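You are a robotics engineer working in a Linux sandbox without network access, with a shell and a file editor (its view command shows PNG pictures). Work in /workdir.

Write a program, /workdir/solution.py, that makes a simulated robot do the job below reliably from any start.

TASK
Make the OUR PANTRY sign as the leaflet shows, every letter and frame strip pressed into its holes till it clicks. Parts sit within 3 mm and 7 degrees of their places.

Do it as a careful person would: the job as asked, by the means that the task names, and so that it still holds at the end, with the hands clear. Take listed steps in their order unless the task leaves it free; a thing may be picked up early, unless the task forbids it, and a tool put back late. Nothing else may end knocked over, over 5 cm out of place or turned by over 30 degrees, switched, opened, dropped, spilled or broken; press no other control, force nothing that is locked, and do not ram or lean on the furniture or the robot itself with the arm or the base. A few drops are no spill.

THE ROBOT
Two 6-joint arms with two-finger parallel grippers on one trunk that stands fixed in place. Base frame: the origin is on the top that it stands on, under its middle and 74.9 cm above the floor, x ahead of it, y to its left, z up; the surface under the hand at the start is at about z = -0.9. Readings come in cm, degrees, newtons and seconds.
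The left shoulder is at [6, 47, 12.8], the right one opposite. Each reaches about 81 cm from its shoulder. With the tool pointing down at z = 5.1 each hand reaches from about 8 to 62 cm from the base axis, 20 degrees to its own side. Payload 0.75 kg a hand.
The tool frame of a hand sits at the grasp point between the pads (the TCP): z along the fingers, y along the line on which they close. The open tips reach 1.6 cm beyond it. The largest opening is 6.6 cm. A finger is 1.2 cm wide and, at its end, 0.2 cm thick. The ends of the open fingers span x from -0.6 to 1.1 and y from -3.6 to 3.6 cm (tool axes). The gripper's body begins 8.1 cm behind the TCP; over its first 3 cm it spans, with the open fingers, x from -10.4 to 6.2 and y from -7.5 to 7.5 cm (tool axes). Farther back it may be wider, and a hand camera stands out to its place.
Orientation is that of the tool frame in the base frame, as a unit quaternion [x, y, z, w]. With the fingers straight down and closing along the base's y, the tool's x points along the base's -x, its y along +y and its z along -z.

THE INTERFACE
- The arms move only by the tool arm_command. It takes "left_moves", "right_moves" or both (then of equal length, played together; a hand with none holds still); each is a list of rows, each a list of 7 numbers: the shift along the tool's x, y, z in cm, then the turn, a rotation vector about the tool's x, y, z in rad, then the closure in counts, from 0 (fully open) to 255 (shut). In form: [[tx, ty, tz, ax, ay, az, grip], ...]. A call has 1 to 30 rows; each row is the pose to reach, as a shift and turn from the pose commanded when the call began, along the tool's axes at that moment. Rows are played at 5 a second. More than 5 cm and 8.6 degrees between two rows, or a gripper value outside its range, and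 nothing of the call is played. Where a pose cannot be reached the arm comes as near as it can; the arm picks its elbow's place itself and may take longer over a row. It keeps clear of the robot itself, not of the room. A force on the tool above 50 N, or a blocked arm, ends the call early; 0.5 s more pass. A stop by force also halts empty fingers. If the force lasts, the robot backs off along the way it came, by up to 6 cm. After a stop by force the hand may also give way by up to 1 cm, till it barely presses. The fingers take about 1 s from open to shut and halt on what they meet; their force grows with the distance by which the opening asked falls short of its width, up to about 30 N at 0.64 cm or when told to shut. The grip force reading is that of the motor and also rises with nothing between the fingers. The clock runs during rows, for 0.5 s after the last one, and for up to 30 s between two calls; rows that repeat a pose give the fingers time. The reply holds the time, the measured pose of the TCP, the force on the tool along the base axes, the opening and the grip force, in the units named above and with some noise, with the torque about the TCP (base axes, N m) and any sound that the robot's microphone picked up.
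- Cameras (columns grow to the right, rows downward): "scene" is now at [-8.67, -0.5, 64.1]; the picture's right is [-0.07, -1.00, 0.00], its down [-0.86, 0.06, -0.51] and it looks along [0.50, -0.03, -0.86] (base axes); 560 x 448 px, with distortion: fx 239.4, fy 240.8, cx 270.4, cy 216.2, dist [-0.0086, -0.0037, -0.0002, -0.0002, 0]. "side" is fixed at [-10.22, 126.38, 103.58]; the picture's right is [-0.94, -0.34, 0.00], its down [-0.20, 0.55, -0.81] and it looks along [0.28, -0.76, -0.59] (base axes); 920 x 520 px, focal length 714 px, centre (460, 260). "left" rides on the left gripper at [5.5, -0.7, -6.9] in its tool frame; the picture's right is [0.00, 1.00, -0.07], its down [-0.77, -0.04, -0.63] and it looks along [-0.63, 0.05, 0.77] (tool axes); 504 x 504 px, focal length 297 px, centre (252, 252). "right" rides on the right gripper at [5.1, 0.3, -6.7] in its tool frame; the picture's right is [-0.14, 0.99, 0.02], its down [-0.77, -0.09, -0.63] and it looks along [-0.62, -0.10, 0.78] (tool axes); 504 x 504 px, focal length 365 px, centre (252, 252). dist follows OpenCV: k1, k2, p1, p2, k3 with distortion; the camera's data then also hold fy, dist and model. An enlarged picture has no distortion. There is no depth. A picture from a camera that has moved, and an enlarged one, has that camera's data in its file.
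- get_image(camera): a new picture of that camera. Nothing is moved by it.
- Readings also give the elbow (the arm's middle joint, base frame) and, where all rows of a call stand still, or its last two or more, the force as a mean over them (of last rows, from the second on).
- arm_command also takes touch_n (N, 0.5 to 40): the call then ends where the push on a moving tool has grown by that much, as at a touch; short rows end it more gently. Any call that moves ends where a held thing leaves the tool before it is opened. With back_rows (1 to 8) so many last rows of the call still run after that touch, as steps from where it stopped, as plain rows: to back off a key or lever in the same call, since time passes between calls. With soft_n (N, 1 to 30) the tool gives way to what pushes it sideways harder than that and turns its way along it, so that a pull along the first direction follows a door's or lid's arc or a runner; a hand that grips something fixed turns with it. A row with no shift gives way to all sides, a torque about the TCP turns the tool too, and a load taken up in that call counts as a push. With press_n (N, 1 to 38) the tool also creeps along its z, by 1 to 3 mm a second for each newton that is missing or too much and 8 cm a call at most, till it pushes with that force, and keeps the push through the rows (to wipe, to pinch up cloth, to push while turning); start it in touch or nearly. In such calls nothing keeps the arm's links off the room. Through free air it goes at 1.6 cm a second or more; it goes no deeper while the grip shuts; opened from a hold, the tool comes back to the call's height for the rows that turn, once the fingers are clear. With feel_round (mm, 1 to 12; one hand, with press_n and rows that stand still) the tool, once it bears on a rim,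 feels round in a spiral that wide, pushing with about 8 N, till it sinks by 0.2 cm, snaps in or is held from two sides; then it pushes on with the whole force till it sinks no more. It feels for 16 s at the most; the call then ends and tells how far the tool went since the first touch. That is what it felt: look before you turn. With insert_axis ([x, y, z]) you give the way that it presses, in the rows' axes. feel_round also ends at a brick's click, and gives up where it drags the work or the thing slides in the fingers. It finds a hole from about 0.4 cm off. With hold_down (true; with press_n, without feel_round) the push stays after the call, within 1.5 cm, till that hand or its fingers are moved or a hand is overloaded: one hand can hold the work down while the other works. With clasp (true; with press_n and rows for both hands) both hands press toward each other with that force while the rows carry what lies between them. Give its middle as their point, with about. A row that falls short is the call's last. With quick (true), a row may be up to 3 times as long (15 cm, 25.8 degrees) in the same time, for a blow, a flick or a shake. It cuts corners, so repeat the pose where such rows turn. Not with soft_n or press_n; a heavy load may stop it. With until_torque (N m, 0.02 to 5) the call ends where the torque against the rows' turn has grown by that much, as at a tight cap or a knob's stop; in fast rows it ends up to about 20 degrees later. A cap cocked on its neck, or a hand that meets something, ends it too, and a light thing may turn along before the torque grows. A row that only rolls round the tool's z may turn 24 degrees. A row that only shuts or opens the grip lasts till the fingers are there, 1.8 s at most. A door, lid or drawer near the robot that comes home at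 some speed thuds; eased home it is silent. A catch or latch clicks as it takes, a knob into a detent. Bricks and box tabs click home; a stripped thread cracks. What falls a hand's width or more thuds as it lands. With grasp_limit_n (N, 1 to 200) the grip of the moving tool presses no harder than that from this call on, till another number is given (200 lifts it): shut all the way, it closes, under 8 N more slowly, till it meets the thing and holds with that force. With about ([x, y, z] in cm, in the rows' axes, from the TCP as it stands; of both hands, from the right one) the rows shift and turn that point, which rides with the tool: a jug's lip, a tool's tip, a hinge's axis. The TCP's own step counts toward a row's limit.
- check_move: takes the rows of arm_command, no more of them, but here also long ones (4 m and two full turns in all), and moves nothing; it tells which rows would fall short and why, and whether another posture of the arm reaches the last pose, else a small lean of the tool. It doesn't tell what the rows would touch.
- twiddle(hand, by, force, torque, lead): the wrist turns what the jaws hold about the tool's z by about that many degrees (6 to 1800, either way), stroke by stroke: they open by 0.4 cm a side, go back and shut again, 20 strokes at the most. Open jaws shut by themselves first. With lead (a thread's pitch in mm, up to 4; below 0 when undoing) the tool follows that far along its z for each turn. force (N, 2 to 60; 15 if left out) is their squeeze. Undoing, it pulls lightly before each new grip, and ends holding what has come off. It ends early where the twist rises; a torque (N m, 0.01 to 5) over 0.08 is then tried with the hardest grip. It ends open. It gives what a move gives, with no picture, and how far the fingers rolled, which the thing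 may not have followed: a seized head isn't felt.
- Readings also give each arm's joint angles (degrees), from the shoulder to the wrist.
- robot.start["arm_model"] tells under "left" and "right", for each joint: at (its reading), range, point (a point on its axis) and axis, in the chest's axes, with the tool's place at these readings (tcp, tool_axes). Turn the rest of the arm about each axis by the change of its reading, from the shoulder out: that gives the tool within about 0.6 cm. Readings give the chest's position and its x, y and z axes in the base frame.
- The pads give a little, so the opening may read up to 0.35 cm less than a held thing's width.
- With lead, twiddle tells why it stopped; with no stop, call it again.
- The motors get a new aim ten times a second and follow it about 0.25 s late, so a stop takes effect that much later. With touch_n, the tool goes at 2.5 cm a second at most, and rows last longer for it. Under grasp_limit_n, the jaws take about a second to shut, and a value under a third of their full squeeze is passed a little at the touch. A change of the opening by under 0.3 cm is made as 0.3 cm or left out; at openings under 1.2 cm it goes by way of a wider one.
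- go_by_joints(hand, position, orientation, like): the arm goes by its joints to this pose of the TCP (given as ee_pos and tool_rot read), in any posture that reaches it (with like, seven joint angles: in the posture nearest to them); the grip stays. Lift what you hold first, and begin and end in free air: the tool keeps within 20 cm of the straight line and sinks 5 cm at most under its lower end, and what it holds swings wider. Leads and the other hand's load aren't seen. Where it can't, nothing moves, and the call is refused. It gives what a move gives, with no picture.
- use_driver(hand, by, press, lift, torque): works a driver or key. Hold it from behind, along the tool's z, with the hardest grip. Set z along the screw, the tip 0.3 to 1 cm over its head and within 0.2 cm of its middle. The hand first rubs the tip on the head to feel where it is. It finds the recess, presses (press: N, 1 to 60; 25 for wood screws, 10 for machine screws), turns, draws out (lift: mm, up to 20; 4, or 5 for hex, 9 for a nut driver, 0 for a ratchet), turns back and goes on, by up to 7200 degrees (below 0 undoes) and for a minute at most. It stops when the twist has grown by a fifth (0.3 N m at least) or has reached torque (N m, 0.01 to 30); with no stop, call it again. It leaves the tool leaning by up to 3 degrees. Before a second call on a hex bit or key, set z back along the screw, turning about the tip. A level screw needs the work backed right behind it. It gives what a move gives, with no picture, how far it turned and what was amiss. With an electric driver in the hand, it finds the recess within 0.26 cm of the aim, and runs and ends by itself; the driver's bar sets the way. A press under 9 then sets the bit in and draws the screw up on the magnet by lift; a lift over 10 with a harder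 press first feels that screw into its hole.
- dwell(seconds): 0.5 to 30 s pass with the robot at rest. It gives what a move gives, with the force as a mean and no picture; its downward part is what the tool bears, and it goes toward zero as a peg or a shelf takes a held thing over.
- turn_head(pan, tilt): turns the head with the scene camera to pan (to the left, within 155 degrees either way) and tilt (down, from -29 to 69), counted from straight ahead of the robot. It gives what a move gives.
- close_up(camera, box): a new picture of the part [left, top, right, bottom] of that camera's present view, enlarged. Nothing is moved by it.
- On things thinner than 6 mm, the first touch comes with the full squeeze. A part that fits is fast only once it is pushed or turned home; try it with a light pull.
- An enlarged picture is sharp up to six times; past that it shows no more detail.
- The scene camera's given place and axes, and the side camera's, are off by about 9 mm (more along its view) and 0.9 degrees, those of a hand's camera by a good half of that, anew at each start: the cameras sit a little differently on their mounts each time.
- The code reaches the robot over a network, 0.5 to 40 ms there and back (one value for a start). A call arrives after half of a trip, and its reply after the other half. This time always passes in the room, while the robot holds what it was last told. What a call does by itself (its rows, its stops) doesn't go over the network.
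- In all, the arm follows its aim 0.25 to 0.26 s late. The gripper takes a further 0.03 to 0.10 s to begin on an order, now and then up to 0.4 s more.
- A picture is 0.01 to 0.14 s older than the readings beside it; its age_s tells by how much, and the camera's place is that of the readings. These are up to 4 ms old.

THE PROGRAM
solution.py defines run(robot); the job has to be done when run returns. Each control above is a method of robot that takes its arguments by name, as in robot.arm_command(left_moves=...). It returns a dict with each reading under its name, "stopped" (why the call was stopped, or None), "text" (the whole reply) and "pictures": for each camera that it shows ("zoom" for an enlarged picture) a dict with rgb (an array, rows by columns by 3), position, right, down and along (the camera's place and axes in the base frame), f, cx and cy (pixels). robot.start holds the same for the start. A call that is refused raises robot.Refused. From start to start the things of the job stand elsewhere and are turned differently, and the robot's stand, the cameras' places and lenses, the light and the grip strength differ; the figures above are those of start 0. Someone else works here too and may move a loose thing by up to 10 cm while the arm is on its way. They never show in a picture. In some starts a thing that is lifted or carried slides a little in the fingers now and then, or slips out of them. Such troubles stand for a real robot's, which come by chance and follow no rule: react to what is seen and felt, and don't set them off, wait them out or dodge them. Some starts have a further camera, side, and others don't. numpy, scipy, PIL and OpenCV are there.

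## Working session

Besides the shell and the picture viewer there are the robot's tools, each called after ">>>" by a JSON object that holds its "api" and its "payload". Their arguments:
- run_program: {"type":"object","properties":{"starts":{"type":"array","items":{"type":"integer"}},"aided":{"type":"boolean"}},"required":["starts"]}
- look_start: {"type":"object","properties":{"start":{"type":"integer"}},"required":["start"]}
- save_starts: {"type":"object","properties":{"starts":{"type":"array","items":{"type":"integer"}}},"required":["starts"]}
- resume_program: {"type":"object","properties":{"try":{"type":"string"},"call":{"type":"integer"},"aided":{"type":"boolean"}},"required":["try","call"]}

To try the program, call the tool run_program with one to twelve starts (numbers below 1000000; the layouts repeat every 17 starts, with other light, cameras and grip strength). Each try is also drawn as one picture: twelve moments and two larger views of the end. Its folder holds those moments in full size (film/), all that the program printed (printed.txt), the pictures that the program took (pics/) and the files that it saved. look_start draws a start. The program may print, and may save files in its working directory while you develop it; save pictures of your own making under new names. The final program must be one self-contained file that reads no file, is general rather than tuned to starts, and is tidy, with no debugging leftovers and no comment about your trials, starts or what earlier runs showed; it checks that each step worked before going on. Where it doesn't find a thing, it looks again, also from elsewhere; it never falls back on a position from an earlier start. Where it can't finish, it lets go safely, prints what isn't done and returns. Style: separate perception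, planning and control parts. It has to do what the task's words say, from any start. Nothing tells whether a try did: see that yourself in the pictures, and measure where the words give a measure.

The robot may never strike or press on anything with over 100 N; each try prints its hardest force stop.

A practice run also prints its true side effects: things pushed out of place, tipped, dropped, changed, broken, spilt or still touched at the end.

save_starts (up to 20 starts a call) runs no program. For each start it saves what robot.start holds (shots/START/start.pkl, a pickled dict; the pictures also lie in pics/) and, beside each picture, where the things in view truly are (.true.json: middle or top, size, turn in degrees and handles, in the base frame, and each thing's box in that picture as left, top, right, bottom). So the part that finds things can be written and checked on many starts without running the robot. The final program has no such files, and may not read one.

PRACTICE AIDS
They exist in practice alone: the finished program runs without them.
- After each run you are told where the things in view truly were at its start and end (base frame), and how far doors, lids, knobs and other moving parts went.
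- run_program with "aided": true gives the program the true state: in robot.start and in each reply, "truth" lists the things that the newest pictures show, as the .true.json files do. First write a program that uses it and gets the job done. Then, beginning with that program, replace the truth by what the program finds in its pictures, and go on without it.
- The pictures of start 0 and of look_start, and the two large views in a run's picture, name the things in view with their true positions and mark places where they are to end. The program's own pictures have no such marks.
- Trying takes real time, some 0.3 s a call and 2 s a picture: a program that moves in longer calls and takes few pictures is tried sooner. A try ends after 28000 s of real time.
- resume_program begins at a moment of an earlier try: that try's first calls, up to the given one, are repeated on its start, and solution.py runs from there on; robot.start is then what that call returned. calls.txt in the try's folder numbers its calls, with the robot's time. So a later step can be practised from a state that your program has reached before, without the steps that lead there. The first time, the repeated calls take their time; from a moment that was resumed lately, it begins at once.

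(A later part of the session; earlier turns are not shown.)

```bash
cd /workdir && sed -n 1,700p solution.py | cut -c1-220
```

```text
"""Builds the OUR PANTRY sign with two arms.

Parts of the file: geometry, the kit, the robot's model, perception, planning, control, the job.
Lengths are in cm, forces in N and angles in rad; a pose is a 4 x 4 matrix in the base frame.
"""
import itertools
from collections import Counter
from dataclasses import dataclass, replace

import cv2
import numpy as np
from scipy.ndimage import maximum_filter
from scipy.optimize import least_squares
from scipy.spatial import ConvexHull, cKDTree
from scipy.spatial.transform import Rotation

# ======================================================================================
# Geometry
# ======================================================================================

DEG = np.pi / 180
UP = np.array([0.0, 0.0, 1.0])
DOWN = np.diag([-1.0, 1.0, -1.0])  # fingers straight down, camera looking ahead
norm = np.linalg.norm
inv = np.linalg.inv


def rot_x(angle):
    c, s = np.cos(angle), np.sin(angle)
    return np.array([[1, 0, 0], [0, c, -s], [0, s, c]])


def rot_y(angle):
    c, s = np.cos(angle), np.sin(angle)
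    return np.array([[c, 0, s], [0, 1, 0], [-s, 0, c]])


def rot_z(angle):
    c, s = np.cos(angle), np.sin(angle)
    return np.array([[c, -s, 0], [s, c, 0], [0, 0, 1]])


def make_pose(rotation=None, position=(0, 0, 0)):
    pose = np.eye(4)
    pose[:3, 3] = position
    if rotation is not None:
        pose[:3, :3] = rotation
    return pose


def shifted(pose, shift):
    return make_pose(pose[:3, :3], pose[:3, 3] + shift)


def from_vector(vector):
    """Pose from a shift and a rotation vector."""
    return make_pose(cv2.Rodrigues(np.array(vector[3:6], float))[0], vector[:3])


def to_vector(pose):
    return np.r_[pose[:3, 3], Rotation.from_matrix(pose[:3, :3]).as_rotvec()]


def nudged(pose, vector):
    """The pose shifted, and turned about its own origin, along the base axes."""
    step = from_vector(vector)
    return make_pose(step[:3, :3] @ pose[:3, :3], pose[:3, 3] + step[:3, 3])


def difference(pose, reference):
    """The vector that nudges the reference onto the pose."""
    return to_vector(make_pose(pose[:3, :3] @ reference[:3, :3].T, pose[:3, 3] - reference[:3, 3]))


def transform(pose, points):
    return np.asarray(points, float) @ pose[:3, :3].T + pose[:3, 3]


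def at_height(points, z):
    points = np.asarray(points, float)
    return np.concatenate([points[..., :2], np.full(points.shape[:-1] + (1,), z)], axis=-1)


def unit(vectors):
    return vectors / np.maximum(norm(vectors, axis=-1, keepdims=True), 1e-12)


def grid(*axes):
    return np.stack(np.meshgrid(*axes, indexing='ij'), axis=-1).reshape(-1, len(axes))


def yaw_of(pose):
    return np.arctan2(pose[1, 0], pose[0, 0])


def angle_between(a, b):
    return np.arccos(np.clip(unit(a) @ unit(b), -1, 1))


def turn_onto(a, b):
    """The least rotation that takes one direction onto another."""
    return Rotation.align_vectors([b], [a])[0].as_matrix()


def distance_to_segment(points, a, b):
    along = np.clip((points - a) @ (b - a) / max((b - a) @ (b - a), 1e-9), 0, 1)
    return norm(points - a - along[..., None] * (b - a), axis=-1)


def sample(image, pixels):
    """Interpolated values of an image at an array of (column, row) places."""
    flat = np.clip(pixels, -1e4, 1e4).astype(np.float32).reshape(-1, 2)
    rows = np.pad(flat, ((0, -len(flat) % 256 + 256), (0, 0))).reshape(-1, 256, 2)
    values = cv2.remap(image, rows, None, cv2.INTER_LINEAR, borderMode=cv2.BORDER_REPLICATE)
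    return values.reshape(-1, *image.shape[2:])[:len(flat)].reshape(pixels.shape[:-1] + image.shape[2:])


class Setback(Exception):
    """A step did not work; the job may try it again."""


# ======================================================================================
# The kit, at its nominal size. Its true size is measured at every start.
# ======================================================================================

LETTER_OUTLINES = {
    'O': [[(2.09, 0), (1.99, -0.82), (1.71, -1.47), (1.28, -1.98), (0.67, -2.28), (0.02, -2.36),
           (-0.72, -2.27), (-1.33, -1.94), (-1.66, -1.55), (-1.97, -0.9), (-2.09, -0.04), (-2.01, 0.79),
           (-1.73, 1.46), (-1.35, 1.95), (-0.7, 2.26), (-0.03, 2.35), (0.71, 2.26), (1.31, 1.94),
           (1.7, 1.49), (2, 0.79)],
          [(1.01, 0.07), (0.89, -0.77), (0.52, -1.27), (-0.02, -1.41), (-0.51, -1.29), (-0.86, -0.8),
           (-1.01, -0.06), (-0.9, 0.76), (-0.52, 1.26), (-0.06, 1.39), (0.53, 1.26), (0.89, 0.76)]],
    'U': [[(-2.04, 2.34), (-0.85, 2.33), (-0.84, -0.56), (-0.71, -1.08), (-0.38, -1.31), (0.27, -1.35),
           (0.67, -1.08), (0.84, -0.63), (0.84, 2.33), (2.04, 2.34), (2.04, -0.8), (1.83, -1.45),
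           (1.45, -1.89), (0.84, -2.22), (0.03, -2.34), (-0.74, -2.26), (-1.42, -2.02), (-1.84, -1.48),
           (-2.04, -0.86)]],
    'R': [[(-2.05, 2.19), (0.5, 2.2), (1.18, 2), (1.62, 1.56), (1.8, 0.79), (1.56, 0.04), (0.96, -0.43),
           (2.05, -2.18), (0.8, -2.2), (-0.15, -0.62), (-0.93, -0.62), (-0.93, -2.18), (-2.04, -2.18)],
          [(-0.93, 1.31), (0.24, 1.3), (0.6, 1.1), (0.64, 0.61), (0.3, 0.3), (-0.93, 0.3)]],
    'P': [[(-1.92, 2.25), (0.52, 2.26), (1.31, 2.05), (1.72, 1.54), (1.94, 0.78), (1.71, -0.05),
           (1.18, -0.55), (0.57, -0.76), (-0.73, -0.76), (-0.77, -2.25), (-1.93, -2.27)],
          [(-0.74, 1.32), (0.35, 1.31), (0.67, 1.04), (0.68, 0.51), (0.38, 0.19), (-0.75, 0.17)]],
    'A': [[(-0.57, 2.31), (0.58, 2.31), (2.04, -2.3), (0.97, -2.29), (0.64, -1.19), (-0.61, -1.19),
           (-0.97, -2.29), (-2.04, -2.31)],
          [(0.01, 0.99), (0.39, -0.25), (-0.36, -0.25)]],
    'N': [[(-1.93, 2.21), (-0.7, 2.2), (0.87, -0.55), (0.87, 2.2), (1.93, 2.21), (1.93, -2.21),
           (0.66, -2.21), (-0.87, 0.5), (-0.88, -2.2), (-1.93, -2.22)]],
    'T': [[(-2, 2.31), (2.01, 2.32), (1.96, 1.36), (0.59, 1.36), (0.59, -2.32), (-0.59, -2.31),
           (-0.59, 1.36), (-1.96, 1.36)]],
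    'Y': [[(-2.04, 2.27), (-0.9, 2.26), (-0.01, 0.64), (0.9, 2.26), (2.04, 2.26), (0.55, -0.4),
           (0.55, -2.26), (-0.55, -2.23), (-0.55, -0.42)]],
}
LETTER_PEGS = {
    'O': [(-1.1, 1.6), (1.1, -1.61)], 'U': [(-1.16, -1.68), (1.64, 1.92)],
    'R': [(-1.66, 1.82), (1.34, -1.78)], 'P': [(-1.52, -1.83), (1.1, 1.67)],
    'A': [(-1.49, -1.89), (0.32, 1.91)], 'N': [(-1.55, 1.8), (1.56, -1.8)],
    'T': [(-1.59, 1.91), (0.21, -1.89)], 'Y': [(-1.39, 1.85), (0.16, -1.84)],
}
# Where parallel fingers hold each letter: middle (x, y), closing direction in degrees, width, and a cost.
LETTER_GRIPS = {
    'O': [(0, 0, 0, 4.18, 0), (0, 0, 90, 4.71, 0.2)],
    'U': [(0, 0.3, 0, 4.08, 0), (-1.44, 0.7, 0, 1.19, 1), (1.44, 0.7, 0, 1.19, 1)],
    'R': [(-0.12, 0.75, 0, 3.85, 0), (-1.45, 0, 90, 4.48, 0.5)],
    'P': [(0, 0.75, 0, 3.86, 0), (-1.3, 0, 90, 4.52, 0.5)],
    'A': [(-0.2, -1.68, 17.6, 3.89, 0), (0.2, -1.68, -17.6, 3.89, 0), (-0.77, 0, 90, 4.61, 0.4)],
    'N': [(0, 0.2, 0, 3.86, 0), (-1.35, 0, 90, 4.52, 0.5), (1.35, 0, 90, 4.52, 0.5)],
    'T': [(0, 0, 90, 4.63, 0), (0, -0.3, 0, 1.18, 0.2)],
    'Y': [(0, -1.45, 0, 1.1, 0), (-0.72, 0, 90, 4.51, 0.6)],
}
STRIP_SIZES = {'long strip': (33.6, 12.0), 'short strip': (16.66, 5.5)}  # length, peg to middle
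STRIP_WIDTH, STRIP_HEIGHT, STRIP_ROUNDING, LETTER_HEIGHT, PEG_LENGTH = 1.6, 1.8, 0.15, 1.4, 0.8
SIGN_SIZE = np.array([33.6, 20.0, 1.3])
HOLDER_HEIGHT = 1.4
HOLE_RADIUS = (0.28, 0.33)  # for letters, for strips
LEAFLET_WIDTH, LEAFLET_LENGTH, LEAFLET_FOOT, LEAFLET_LEAN = 42.0, 29.7, 0.7, 27 * DEG

# The leaflet's steps; each part with its place (x, y, turn in degrees) on the sign.
LEAFLET_STEPS = [
    [('U', 0.02, 3.61, 0), ('R', 4.825, 3.615, 0), ('O', -4.79, 3.64, 0)],
    [('A', -7.01, -3.67, 0), ('N', -2.34, -3.66, 0), ('P', -11.69, -3.73, 0)],
    [('R', 7.075, -3.675, 0), ('T', 2.3, -3.67, 0), ('Y', 11.75, -3.62, 0)],
    [('long strip', 0, 9.2, 0), ('long strip', 0, -9.2, 0)],
    [('short strip', -16, 0, 90), ('short strip', 16, 0, 90)],
]


def lightness(rgb):
    return rgb @ np.float32([0.25, 0.5, 0.25])


def warmth(rgb):
    """A shade in which the grey letters are darker than wood, even than wood in their shadow."""
    return np.maximum(rgb @ np.float32([1.1, 0.2, -0.45]), 0)


def greenness(rgb):
    """A shade in which the red-brown strips are darker than other wood."""
    return np.maximum(rgb @ np.float32([-0.2, 1.1, 0.1]), 0)


def paleness(rgb):
    """A shade in which paper is lighter than wood, however they are lit."""
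    return 200 * (rgb[..., 2] + 5) / (rgb[..., 0] + 10)


@dataclass
class Edges:
    """Points on a body's edges as one eye sees them. Each has the direction, across its edge and the line of
    sight, in which the picture gets lighter, and is either on the body's outline or on a crease."""
    points: np.ndarray
    lighter: np.ndarray
    outline: np.ndarray

    def __getitem__(self, chosen):
        return Edges(self.points[chosen], self.lighter[chosen], self.outline[chosen])

    def __add__(self, other):
        return Edges(np.vstack([self.points, other.points]), np.vstack([self.lighter, other.lighter]),
                     np.r_[self.outline, other.outline])

    def placed(self, pose):
        return Edges(transform(pose, self.points), self.lighter @ pose[:3, :3].T, self.outline)


def across_edges(points, tangents, side, eye):
    """Directions at right angles to the edges and to the lines of sight, toward the given side."""
    across = unit(np.cross(tangents, eye - points))
    return across * np.sign((across * side).sum(axis=1, keepdims=True))


class Shape:
    """A flat part with two pegs. Its frame lies in its underside, with z up through its face."""

    FIELD_STEP, FIELD_BORDER = 0.025, 3.0

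    def __init__(self, kind, scale):
        self.kind, self.is_letter, self.is_strip = kind, kind in LETTER_OUTLINES, kind in STRIP_SIZES
        self.shade, self.rounding = (warmth, 0.0) if self.is_letter else (greenness, STRIP_ROUNDING * scale)
        if self.is_letter:
            loops, pegs, height = LETTER_OUTLINES[kind], LETTER_PEGS[kind], LETTER_HEIGHT
        else:
            length, peg = STRIP_SIZES[kind]
            loops = [np.array([(-1, -1), (1, -1), (1, 1), (-1, 1)]) * (length / 2, STRIP_WIDTH / 2)]
            pegs, height = [(-peg, 0), (peg, 0)], STRIP_HEIGHT
        self.scale, self.height, self.peg_length = scale, height * scale, PEG_LENGTH * scale
        self.loops = [self._oriented(np.array(loop) * scale, k == 0) for k, loop in enumerate(loops)]
        self.half_size = abs(self.loops[0]).max(axis=0)
        self.middle = UP * self.height / 2
        self.pegs = at_height(np.array(pegs) * scale, 0)
        self.peg_tips = at_height(self.pegs, -self.peg_length)
        self.corners = np.vstack([at_height(self.loops[0], z) for z in (0, self.height)] + [self.peg_tips])
        reversible = kind in 'ON' or not self.is_letter
        self.symmetries = [make_pose(rot_z(k * np.pi)) for k in range(1 + reversible)]
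        self._make_field()
        self._make_edges()
        self._make_rests()

    @staticmethod
    def _oriented(loop, outer):
        """The loop run so that the material lies to its left."""
        return loop if (cv2.contourArea(np.float32(loop), True) > 0) == outer else loop[::-1]

    def _make_field(self):
        self._field_origin = -self.half_size - self.FIELD_BORDER
        columns, rows = np.ceil(-2 * self._field_origin / self.FIELD_STEP).astype(int)
        inside = np.zeros((rows, columns), np.uint8)
        loops = [np.int32(np.round((loop - self._field_origin) / self.FIELD_STEP)) for loop in self.loops]
        cv2.fillPoly(inside, loops, 1)
        self._field = self.FIELD_STEP * (cv2.distanceTransform(1 - inside, cv2.DIST_L2, 5)
                                         - cv2.distanceTransform(inside, cv2.DIST_L2, 5))

    def _make_edges(self):
        """Points on the edges, each with its tangent and the normals of the two faces that meet there."""
        edges = []
        for loop in self.loops:
            starts = at_height(loop, 0)
            ends = np.roll(starts, -1, axis=0)
            tangents = unit(ends - starts)
            normals = np.cross(tangents, UP)
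            for k, (start, end, tangent, normal) in enumerate(zip(starts, ends, tangents, normals)):
                count = int(np.clip(round(norm(end - start) / 0.22), 2, 44))
                for share in (np.arange(count) + 0.6) / (count + 0.2):
                    point = start + share * (end - start)
                    edges += [(point + UP * self.height, tangent, UP, normal), (point, tangent, -UP, normal)]
                convex = np.cross(tangents[k - 1], tangent)[2] > 0
                if convex and tangents[k - 1] @ tangent < 0.6:
                    for share in np.linspace(0.2, 0.8, 3 if self.is_letter else 6):
                        edges.append((start + UP * self.height * share, UP, normals[k - 1], normal))
        self._edges = np.swapaxes(edges, 0, 1)

    def edges_from(self, eye, up):
        """The part is darker than its ground, and of two faces of a letter the one that looks up is the lighter."""
        points, tangents, first, second = self._edges
        facing = [(normal * unit(eye - points)).sum(axis=1) for normal in (first, second)]
        outline, contrast = facing[0] * facing[1] < 0, (first - second) @ up
        seen = outline | ((abs(contrast) > 0.5) & (np.minimum(*facing) > 0.2) & self.is_letter)
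        (points, tangents, first, second), outline = self._edges[:, seen], outline[seen]
        side = np.where(outline[:, None], first + second, np.where(contrast[seen, None] > 0, -second, -first))
        edges = Edges(points, across_edges(points, tangents, side, eye), outline)
        cramped = outline & self.hides(points + 0.3 * edges.lighter, eye, 0.0)
        edges.points = points + self.rounding * (edges.lighter - side)
        return edges[~cramped & ~self.hides(points + 0.06 * (first + second), eye, 0.0)]

    def outline_distance(self, points):
        """Signed distance from the outline, in the part's plane; negative inside."""
        beyond = norm(np.maximum(abs(points[..., :2]) + self._field_origin, 0), axis=-1)
        return sample(self._field, (points[..., :2] - self._field_origin) / self.FIELD_STEP) + beyond

    def distance(self, points):
        return np.maximum(self.outline_distance(points), abs(points[..., 2] - self.height / 2) - self.height / 2)

    def hides(self, points, eye, margin):
        """Whether the part, grown by the margin, stands between each point and the eye."""
        ray = eye - points
        ray[abs(ray) < 1e-9] = 1e-9
        reach = np.r_[self.half_size, self.height / 2] + margin
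        near, far = (self.middle - reach - points) / ray, (self.middle + reach - points) / ray
        enter = np.maximum(np.minimum(near, far).max(axis=1), 0)
        leave = np.minimum(np.maximum(near, far).min(axis=1), 1)
        hidden = leave > enter
        if self.is_letter and hidden.any():
            shares = np.linspace(enter[hidden], leave[hidden], 14, axis=1)
< truncated lines 323-403 >
...2, np.zeros(3)
        self.seated = {}
        corners = at_height(np.array([(-1, -1), (1, -1), (1, 1), (-1, 1), (-1, -1)]) * self.half_size, 0)
        rim = [(point, np.cross(UP, unit(b - a))) for a, b in zip(corners, corners[1:])
               for point in np.linspace(a, b, 42)[1:-1]]
        rays = [rot_z(k * np.pi / 6)[:, 0] for k in range(12)]
        holes = [((hole + ray * HOLE_RADIUS[slot[0] in STRIP_SIZES]) * scale, ray)
                 for slot in SLOTS for hole in slot_holes(slot) for ray in rays]
        self._points, self._lighter = np.swapaxes(rim + holes, 0, 1)

    def edges_from(self, eye, up):
        lighter = across_edges(self._points, np.cross(self._lighter, UP), self._lighter, eye)
        edges, parts = Edges(self._points, lighter, np.ones(len(lighter), bool)), list(self.seated.values())
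        for part in parts:
            edges = edges[~part.hides(edges.points, eye)]
        return sum((part.edges_from(eye, parts) for part in parts), edges)

    def distance(self, points):
        return np.maximum((abs(points[..., :2]) - self.half_size).max(axis=-1), points[..., 2])


class Leaflet:
    """The leaflet on its stand. Its frame lies in the middle of its foot, with x toward its back."""

    middle, half_size = np.zeros(3), np.array([12, LEAFLET_WIDTH / 2])
    shade, is_strip = staticmethod(paleness), False
    SLOPE = rot_y(LEAFLET_LEAN)

    def edges_from(self, eye, up):
        """Its foot and the lower part of its sides; the paper is paler than the table."""
        _, across, up = self.SLOPE.T
        edges = [(across * y, across, up) for y in np.linspace(-1, 1, 50) * (LEAFLET_WIDTH / 2 - 0.5)]
        edges += [(across * side * LEAFLET_WIDTH / 2 + up * rise, up, -side * across)
                  for side in (-1, 1) for rise in np.linspace(0.5, 6, 20)]
        points, tangents, inward = np.swapaxes(edges, 0, 1)
        return Edges(points, across_edges(points, tangents, inward, eye), np.ones(len(points), bool))

    def distance(self, points):
        behind, across, up = np.moveaxis(points @ self.SLOPE, -1, 0)
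        outside = np.array([-behind, abs(across) - LEAFLET_WIDTH / 2, up - LEAFLET_LENGTH])
        return norm(np.maximum(outside, 0), axis=0) + np.minimum(outside.max(axis=0), 0)


class Bench:
    """What is known of the things on the table."""

    def __init__(self, sign_pose, scale):
        self.scale, self.table = scale, sign_pose[2, 3] - SIGN_SIZE[2] * scale
        self.holder_top = self.table + HOLDER_HEIGHT * scale
        self.shapes = {kind: Shape(kind, scale) for kind in [*LETTER_OUTLINES, *STRIP_SIZES]}
        self.sign, self.leaflet = Part(Board(scale), sign_pose), None
        self.loose, self.holder_marks = [], []
        self.mirages = []  # what looked like a part from afar, but not from near by

    def part_in(self, slot):
        return Part(self.shapes[slot[0]], self.goals(slot)[0])

    @property
    def seated(self):
        return [self.part_in(slot) for slot in self.sign.shape.seated]

    @property
    def open_slots(self):
        return [slot for slot in SLOTS if slot not in self.sign.shape.seated]

    @property
    def lacking(self):
        """How many parts of each kind are still to be found."""
        return Counter(slot[0] for slot in self.open_slots) - Counter(part.shape.kind for part in self.loose)

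    def presume(self, parts):
        """Takes parts that are no longer seen for hidden, till a closer look shows otherwise."""
        for part in parts:
            if self.lacking[part.shape.kind] and not part.among(self.loose, 2.0):
                self.loose.append(Part(part.shape, part.pose))

    def beyond_rim(self, points):
        """How far points lie outside the sign's outline; negative inside."""
        return (abs(transform(inv(self.sign.pose), points)[..., :2]) - self.sign.shape.half_size).max(axis=-1)

    def in_the_way(self, part):
        """Whether a loose part lies on the sign or, if it is a letter, on another part."""
        corners = transform(part.pose, part.shape.corners)
        touching = any(other.distance(corners).min() < 0.1 for other in self.others(part))
        return self.beyond_rim(part.middle) < 2 or (part.shape.is_letter and touching)

    def intrusion(self, part, others):
        """How deep, beyond what a slight error explains, a part would stick in the table, the sign or other parts."""
        corners = transform(part.pose, part.shape.corners[:-2])
        gaps = [corners[:, 2] - self.table, *(thing.distance(corners) for thing in [self.sign, *others])]
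        return max(-np.min(gaps) - 0.25, 0)

    def goals(self, slot):
        return [self.sign.pose @ slot_pose(slot, self.scale) @ turn for turn in self.shapes[slot[0]].symmetries]

    def seat(self, slot):
        self.sign.shape.seated[slot] = Part(self.shapes[slot[0]], slot_pose(slot, self.scale))

    def unseat(self, slot):
        del self.sign.shape.seated[slot]

    def others(self, part):
        return [other for other in self.loose + self.seated if norm(other.middle - part.middle) > 0.3]


# ======================================================================================
# The robot's model
# ======================================================================================

HANDS = ('left', 'right')
SIDES = {'left': 1, 'right': -1}
FULL_GAP = 6.6
FINGER_END = np.array([0.37, 0.0, 1.6])  # middle of the shut fingers' end, in the tool frame
# The head's post with its foot, and the arms' stands: both ends and the radius of each.
TRUNK = [((0, 0, 0), (0, 0, 7), 4.8), ((0, 0, 7), (-10, 0, 58), 3.0),
         ((6, 47, 0), (6, 47, 12), 10.0), ((6, -47, 0), (6, -47, 12), 10.0)]


def on_robot_plate(points):
    """Whether points lie on the plates under the arms' stands or under the head's post."""
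    x, y = points[..., 0], abs(points[..., 1])
    return (x < 18) & (y > 34) & (y < 60) | (x < 8) & (y < 8)


def other_hand(hand):
    return HANDS[hand == HANDS[0]]


def finger_section(back):
    """Corners (x, y outward from the pad, z) of a finger, so far back from its end:
    outer near, inner near, inner far and outer far, as the hand's camera sees them."""
    near, far = 0.87 + 0.193 * back, -0.13 - 0.358 * back
    inner, outer = 0.098 * back - 0.015, 0.14 + 0.461 * back
    return at_height([(near, outer), (near, inner), (far, inner), (far, outer)], FINGER_END[2] - back)


def on_fingers(points, gap):
    """Points of one finger, placed on both fingers in the tool frame."""
    return [(points + (0, gap / 2, 0)) * (1, side, 1) for side in (-1, 1)]


def hand_balls(tool, gap=FULL_GAP):
    """Balls (x, y, z, radius) round the rail, the camera, the housing, the wrist and the roots of the fingers."""
    balls = [(x, y, -9.6, 1.9) for x in (-1.7, 1.7) for y in (-5.9, -3, 0, 3, 5.9)]
    balls += [(6.3, 0, -7.8, 2.2), (-7.9, 0, -10.6, 3.1), (-4.5, 0, -12, 2.0)]
    balls += [(0, 0, -13, 3.8), (0, 0, -17, 3.8), (0, 0, -21.6, 4.2)]
    balls += [(x, side * (gap / 2 + y), z, radius) for side in (-1, 1)
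              for x, y, z, radius in ((-0.3, 1.9, -6, 2.3), (0, 1.1, -2.7, 1.6))]
    balls = np.array(balls)
    return np.column_stack([transform(tool, balls[:, :3]), balls[:, 3]])


def ball_gap(balls, others):
    """The least gap between two sets of balls."""
    centres = norm(balls[..., :, None, :3] - others[..., None, :, :3], axis=-1)
    return (centres - balls[..., :, None, 3] - others[..., None, :, 3]).min(axis=(-1, -2))


class Kinematics:
    """One arm: its joints as read, and the corrections that give the true places of tool and camera."""

    def __init__(self, start, hand):
        model = start['arm_model'][hand]
        self.hand, self.side = hand, SIDES[hand]
        self._used = [k for k, (low, high) in enumerate(model['range']) if high > low]
        points = np.array(model['point'])[self._used] + start['chest position']
        axes = np.array(model['axis'])[self._used]
        tool = make_pose(np.transpose(model['tool_axes']), start[hand + '_ee_pos'])
        self.shoulder, elbow, wrist = points[1], points[2], points[4]
        self.lengths = norm(np.diff([self.shoulder, elbow, wrist, tool[:3, 3]], axis=0), axis=1)
        self._signs = np.sign([axes[0, 2], 1, 1, axes[3] @ (wrist - elbow), 1, axes[5] @ tool[:3, 2]])
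        upper_arm = elbow - self.shoulder
        self._crank = np.arctan2(np.cross(axes[1], UP) @ upper_arm, upper_arm[2]) - model['at'][self._used[1]] * DEG
        self.limits = np.sort(np.array(model['range'])[self._used] * self._signs[:, None] * DEG, axis=1)
        self.stated_mount = from_vector(to_vector(inv(tool) @ stated_pose(start['pictures'][hand])))
        self.set_errors(np.zeros(len(ARM_ERROR_SPREAD)))

    def set_errors(self, errors):
        self.offsets, self.give = errors[:6], errors[6:10]
        self.mount = self.stated_mount @ from_vector(errors[10:16])
        self.stand = shifted(from_vector(np.r_[errors[16:], 0]), self.shoulder) @ make_pose(position=-self.shoulder)

    def chain(self, q):
        """Places of shoulder, elbow, wrist and TCP, the joints' axes and the tool's rotation."""
        base = rot_z(q[0])
        elbow = self.shoulder + base @ rot_y(q[1] + self._crank)[:, 2] * self.lengths[0]
        forearm = base @ rot_y(q[1] + q[2]) @ rot_z(q[3])
        wrist = elbow + forearm[:, 2] * self.lengths[1]
        tool = forearm @ rot_y(q[4]) @ rot_z(q[5])
        places = np.array([self.shoulder, elbow, wrist, wrist + tool[:, 2] * self.lengths[2]])
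        return places, np.array([UP, base[:, 1], base[:, 1], forearm[:, 2], forearm[:, 1], tool[:, 2]]), tool

    def forward(self, q):
        places, _, rotation = self.chain(q)
        return make_pose(rotation, places[3])

    def jacobian(self, q, point=None):
        places, axes, _ = self.chain(q)
        point = places[3] if point is None else point
        return np.vstack([np.cross(axes, point - places[[0, 0, 1, 2, 2, 2]]).T, axes.T])

    def balls(self, q, gap=FULL_GAP):
        """Balls round the hand and the forearm."""
        (_, elbow, wrist, point), _, rotation = self.chain(q + self._error(q))
        forearm = np.column_stack([transform(self.stand, np.linspace(wrist, elbow, 8)[1:]), np.full(7, 4.8)])
        return np.vstack([hand_balls(self.stand @ make_pose(rotation, point), gap), forearm])

    def inverse(self, pose):
        """Joints for a pose, with the elbow up and the wrist bent down; None if out of reach."""
        upper, lower, tool = self.lengths
        wrist = pose[:3, 3] - tool * pose[:3, 2] - self.shoulder
        cosine = (wrist @ wrist - upper ** 2 - lower ** 2) / (2 * upper * lower)
        if abs(cosine) >= 1:
            return None
        bend, turn = np.arccos(cosine), np.arctan2(wrist[1], wrist[0])
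        lift = np.arccos(wrist[2] / norm(wrist)) - np.arctan2(lower * np.sin(bend), upper + lower * cosine)
        rest = (rot_z(turn) @ rot_y(lift + bend)).T @ pose[:3, :3]
        return np.array([turn, lift - self._crank, bend + self._crank, np.arctan2(rest[1, 2], rest[0, 2]),
                         np.arccos(np.clip(rest[2, 2], -1, 1)), np.arctan2(rest[2, 1], -rest[2, 0])])

    def joints_in(self, reply):
        """The joints as read, refined by the finer reading of the tool's pose."""
        q = np.array(reply[self.hand + '_joint angles'])[self._used] * self._signs * DEG
        read = make_pose(Rotation.from_quat(reply[self.hand + '_tool_rot']).as_matrix(), reply[self.hand + '_ee_pos'])
        weights = np.repeat([0.04, 0.8], 3)
        rows = np.vstack([self.jacobian(q) * weights[:, None], np.eye(6)])
        return q + np.linalg.lstsq(rows, np.r_[difference(read, self.forward(q)) * weights, np.zeros(6)])[0]

    def load(self, q):
        """The share of its greatest gravity load that each joint bears."""
        (shoulder, elbow, wrist, _), axes, tool = self.chain(q)
        hand = tool[:, 2]
        forearm = 0.85 * unit(wrist - elbow) + 0.15 * hand
        arm = 0.65 * unit(elbow - shoulder) + 0.35 * forearm
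        levers = np.array([UP, arm, forearm, hand, hand, UP])
        return levers[:, 0] * axes[:, 1] - levers[:, 1] * axes[:, 0]

    def _error(self, q):
        return self.offsets + np.r_[0, self.give, 0] * self.load(q)

    def tool_pose(self, q):
        """Where the tool truly is when the joints read q."""
        return self.stand @ self.forward(q + self._error(q))

    def joints_for(self, pose, margin=5 * DEG):
        """The readings at which the tool truly has this pose; None unless it is within reach by the margin."""
        true = self.inverse(inv(self.stand) @ pose)
        if true is None:
            return None
        q = true - self._error(true - self._error(true))
        inside = np.all(q > self.limits[:, 0] + margin) and np.all(q < self.limits[:, 1] - margin)
        return q if inside and q[2] - self._crank > 4 * margin and q[4] > 3 * margin else None


def stated_pose(picture):
    """A camera's pose as its picture gives it: x to the right, y down, z along the view."""
    left, _, right = np.linalg.svd(np.column_stack([picture['right'], picture['down'], picture['along']]))
    return make_pose(left @ right, picture['position'])


ARM_ERROR_SPREAD = np.concatenate([
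    np.radians([1, 1, 1, 2, 2, 5]),  # the joints' zeros
    np.radians([0.7] * 4),  # the give of four joints under load
    [0.4, 0.4, 0.8], np.radians([0.5] * 3),  # the shift and turn of the camera on its bracket
    [0.1] * 3, np.radians([0.5] * 2)])  # the shift and tilt of the arm's stand


# ======================================================================================
# Perception
# ======================================================================================

class View:
    """An undistorted picture with its camera's pose, the doubt (slack) about that pose,
    and a mask of where the robot is in the way."""

    def __init__(self, picture, pose, slack=0.04):
        self.rgb = np.asarray(picture['rgb'], np.float32)
        self.size, self._shades = np.array(self.rgb.shape[1::-1]), {}
        self.f, self.centre = picture['f'], np.array([picture['cx'], picture['cy']]) - 0.5
        self.pose, self.stated, self.slack = pose, stated_pose(picture), slack
        self.covered = np.zeros(self.rgb.shape[:2], np.uint8)

    @property
    def eye(self):
        return self.pose[:3, 3]

    def project(self, points, camera=None):
        camera = self.pose if camera is None else camera
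        local = (points - camera[:3, 3]) @ camera[:3, :3]
        return local[..., :2] / np.maximum(local[..., 2:], 0.05) * self.f + self.centre

    def on_plane(self, pixels, z, camera=None):
        camera = self.pose if camera is None else camera
        rays = at_height((pixels - self.centre) / self.f, 1) @ camera[:3, :3].T
        return camera[:3, 3] + rays * (z - camera[2, 3]) / np.minimum(rays[..., 2:], -1e-3)

    def pixels_per_cm(self, points):
        return self.f / np.maximum((points - self.eye) @ self.pose[:3, 2], 1.0)
```

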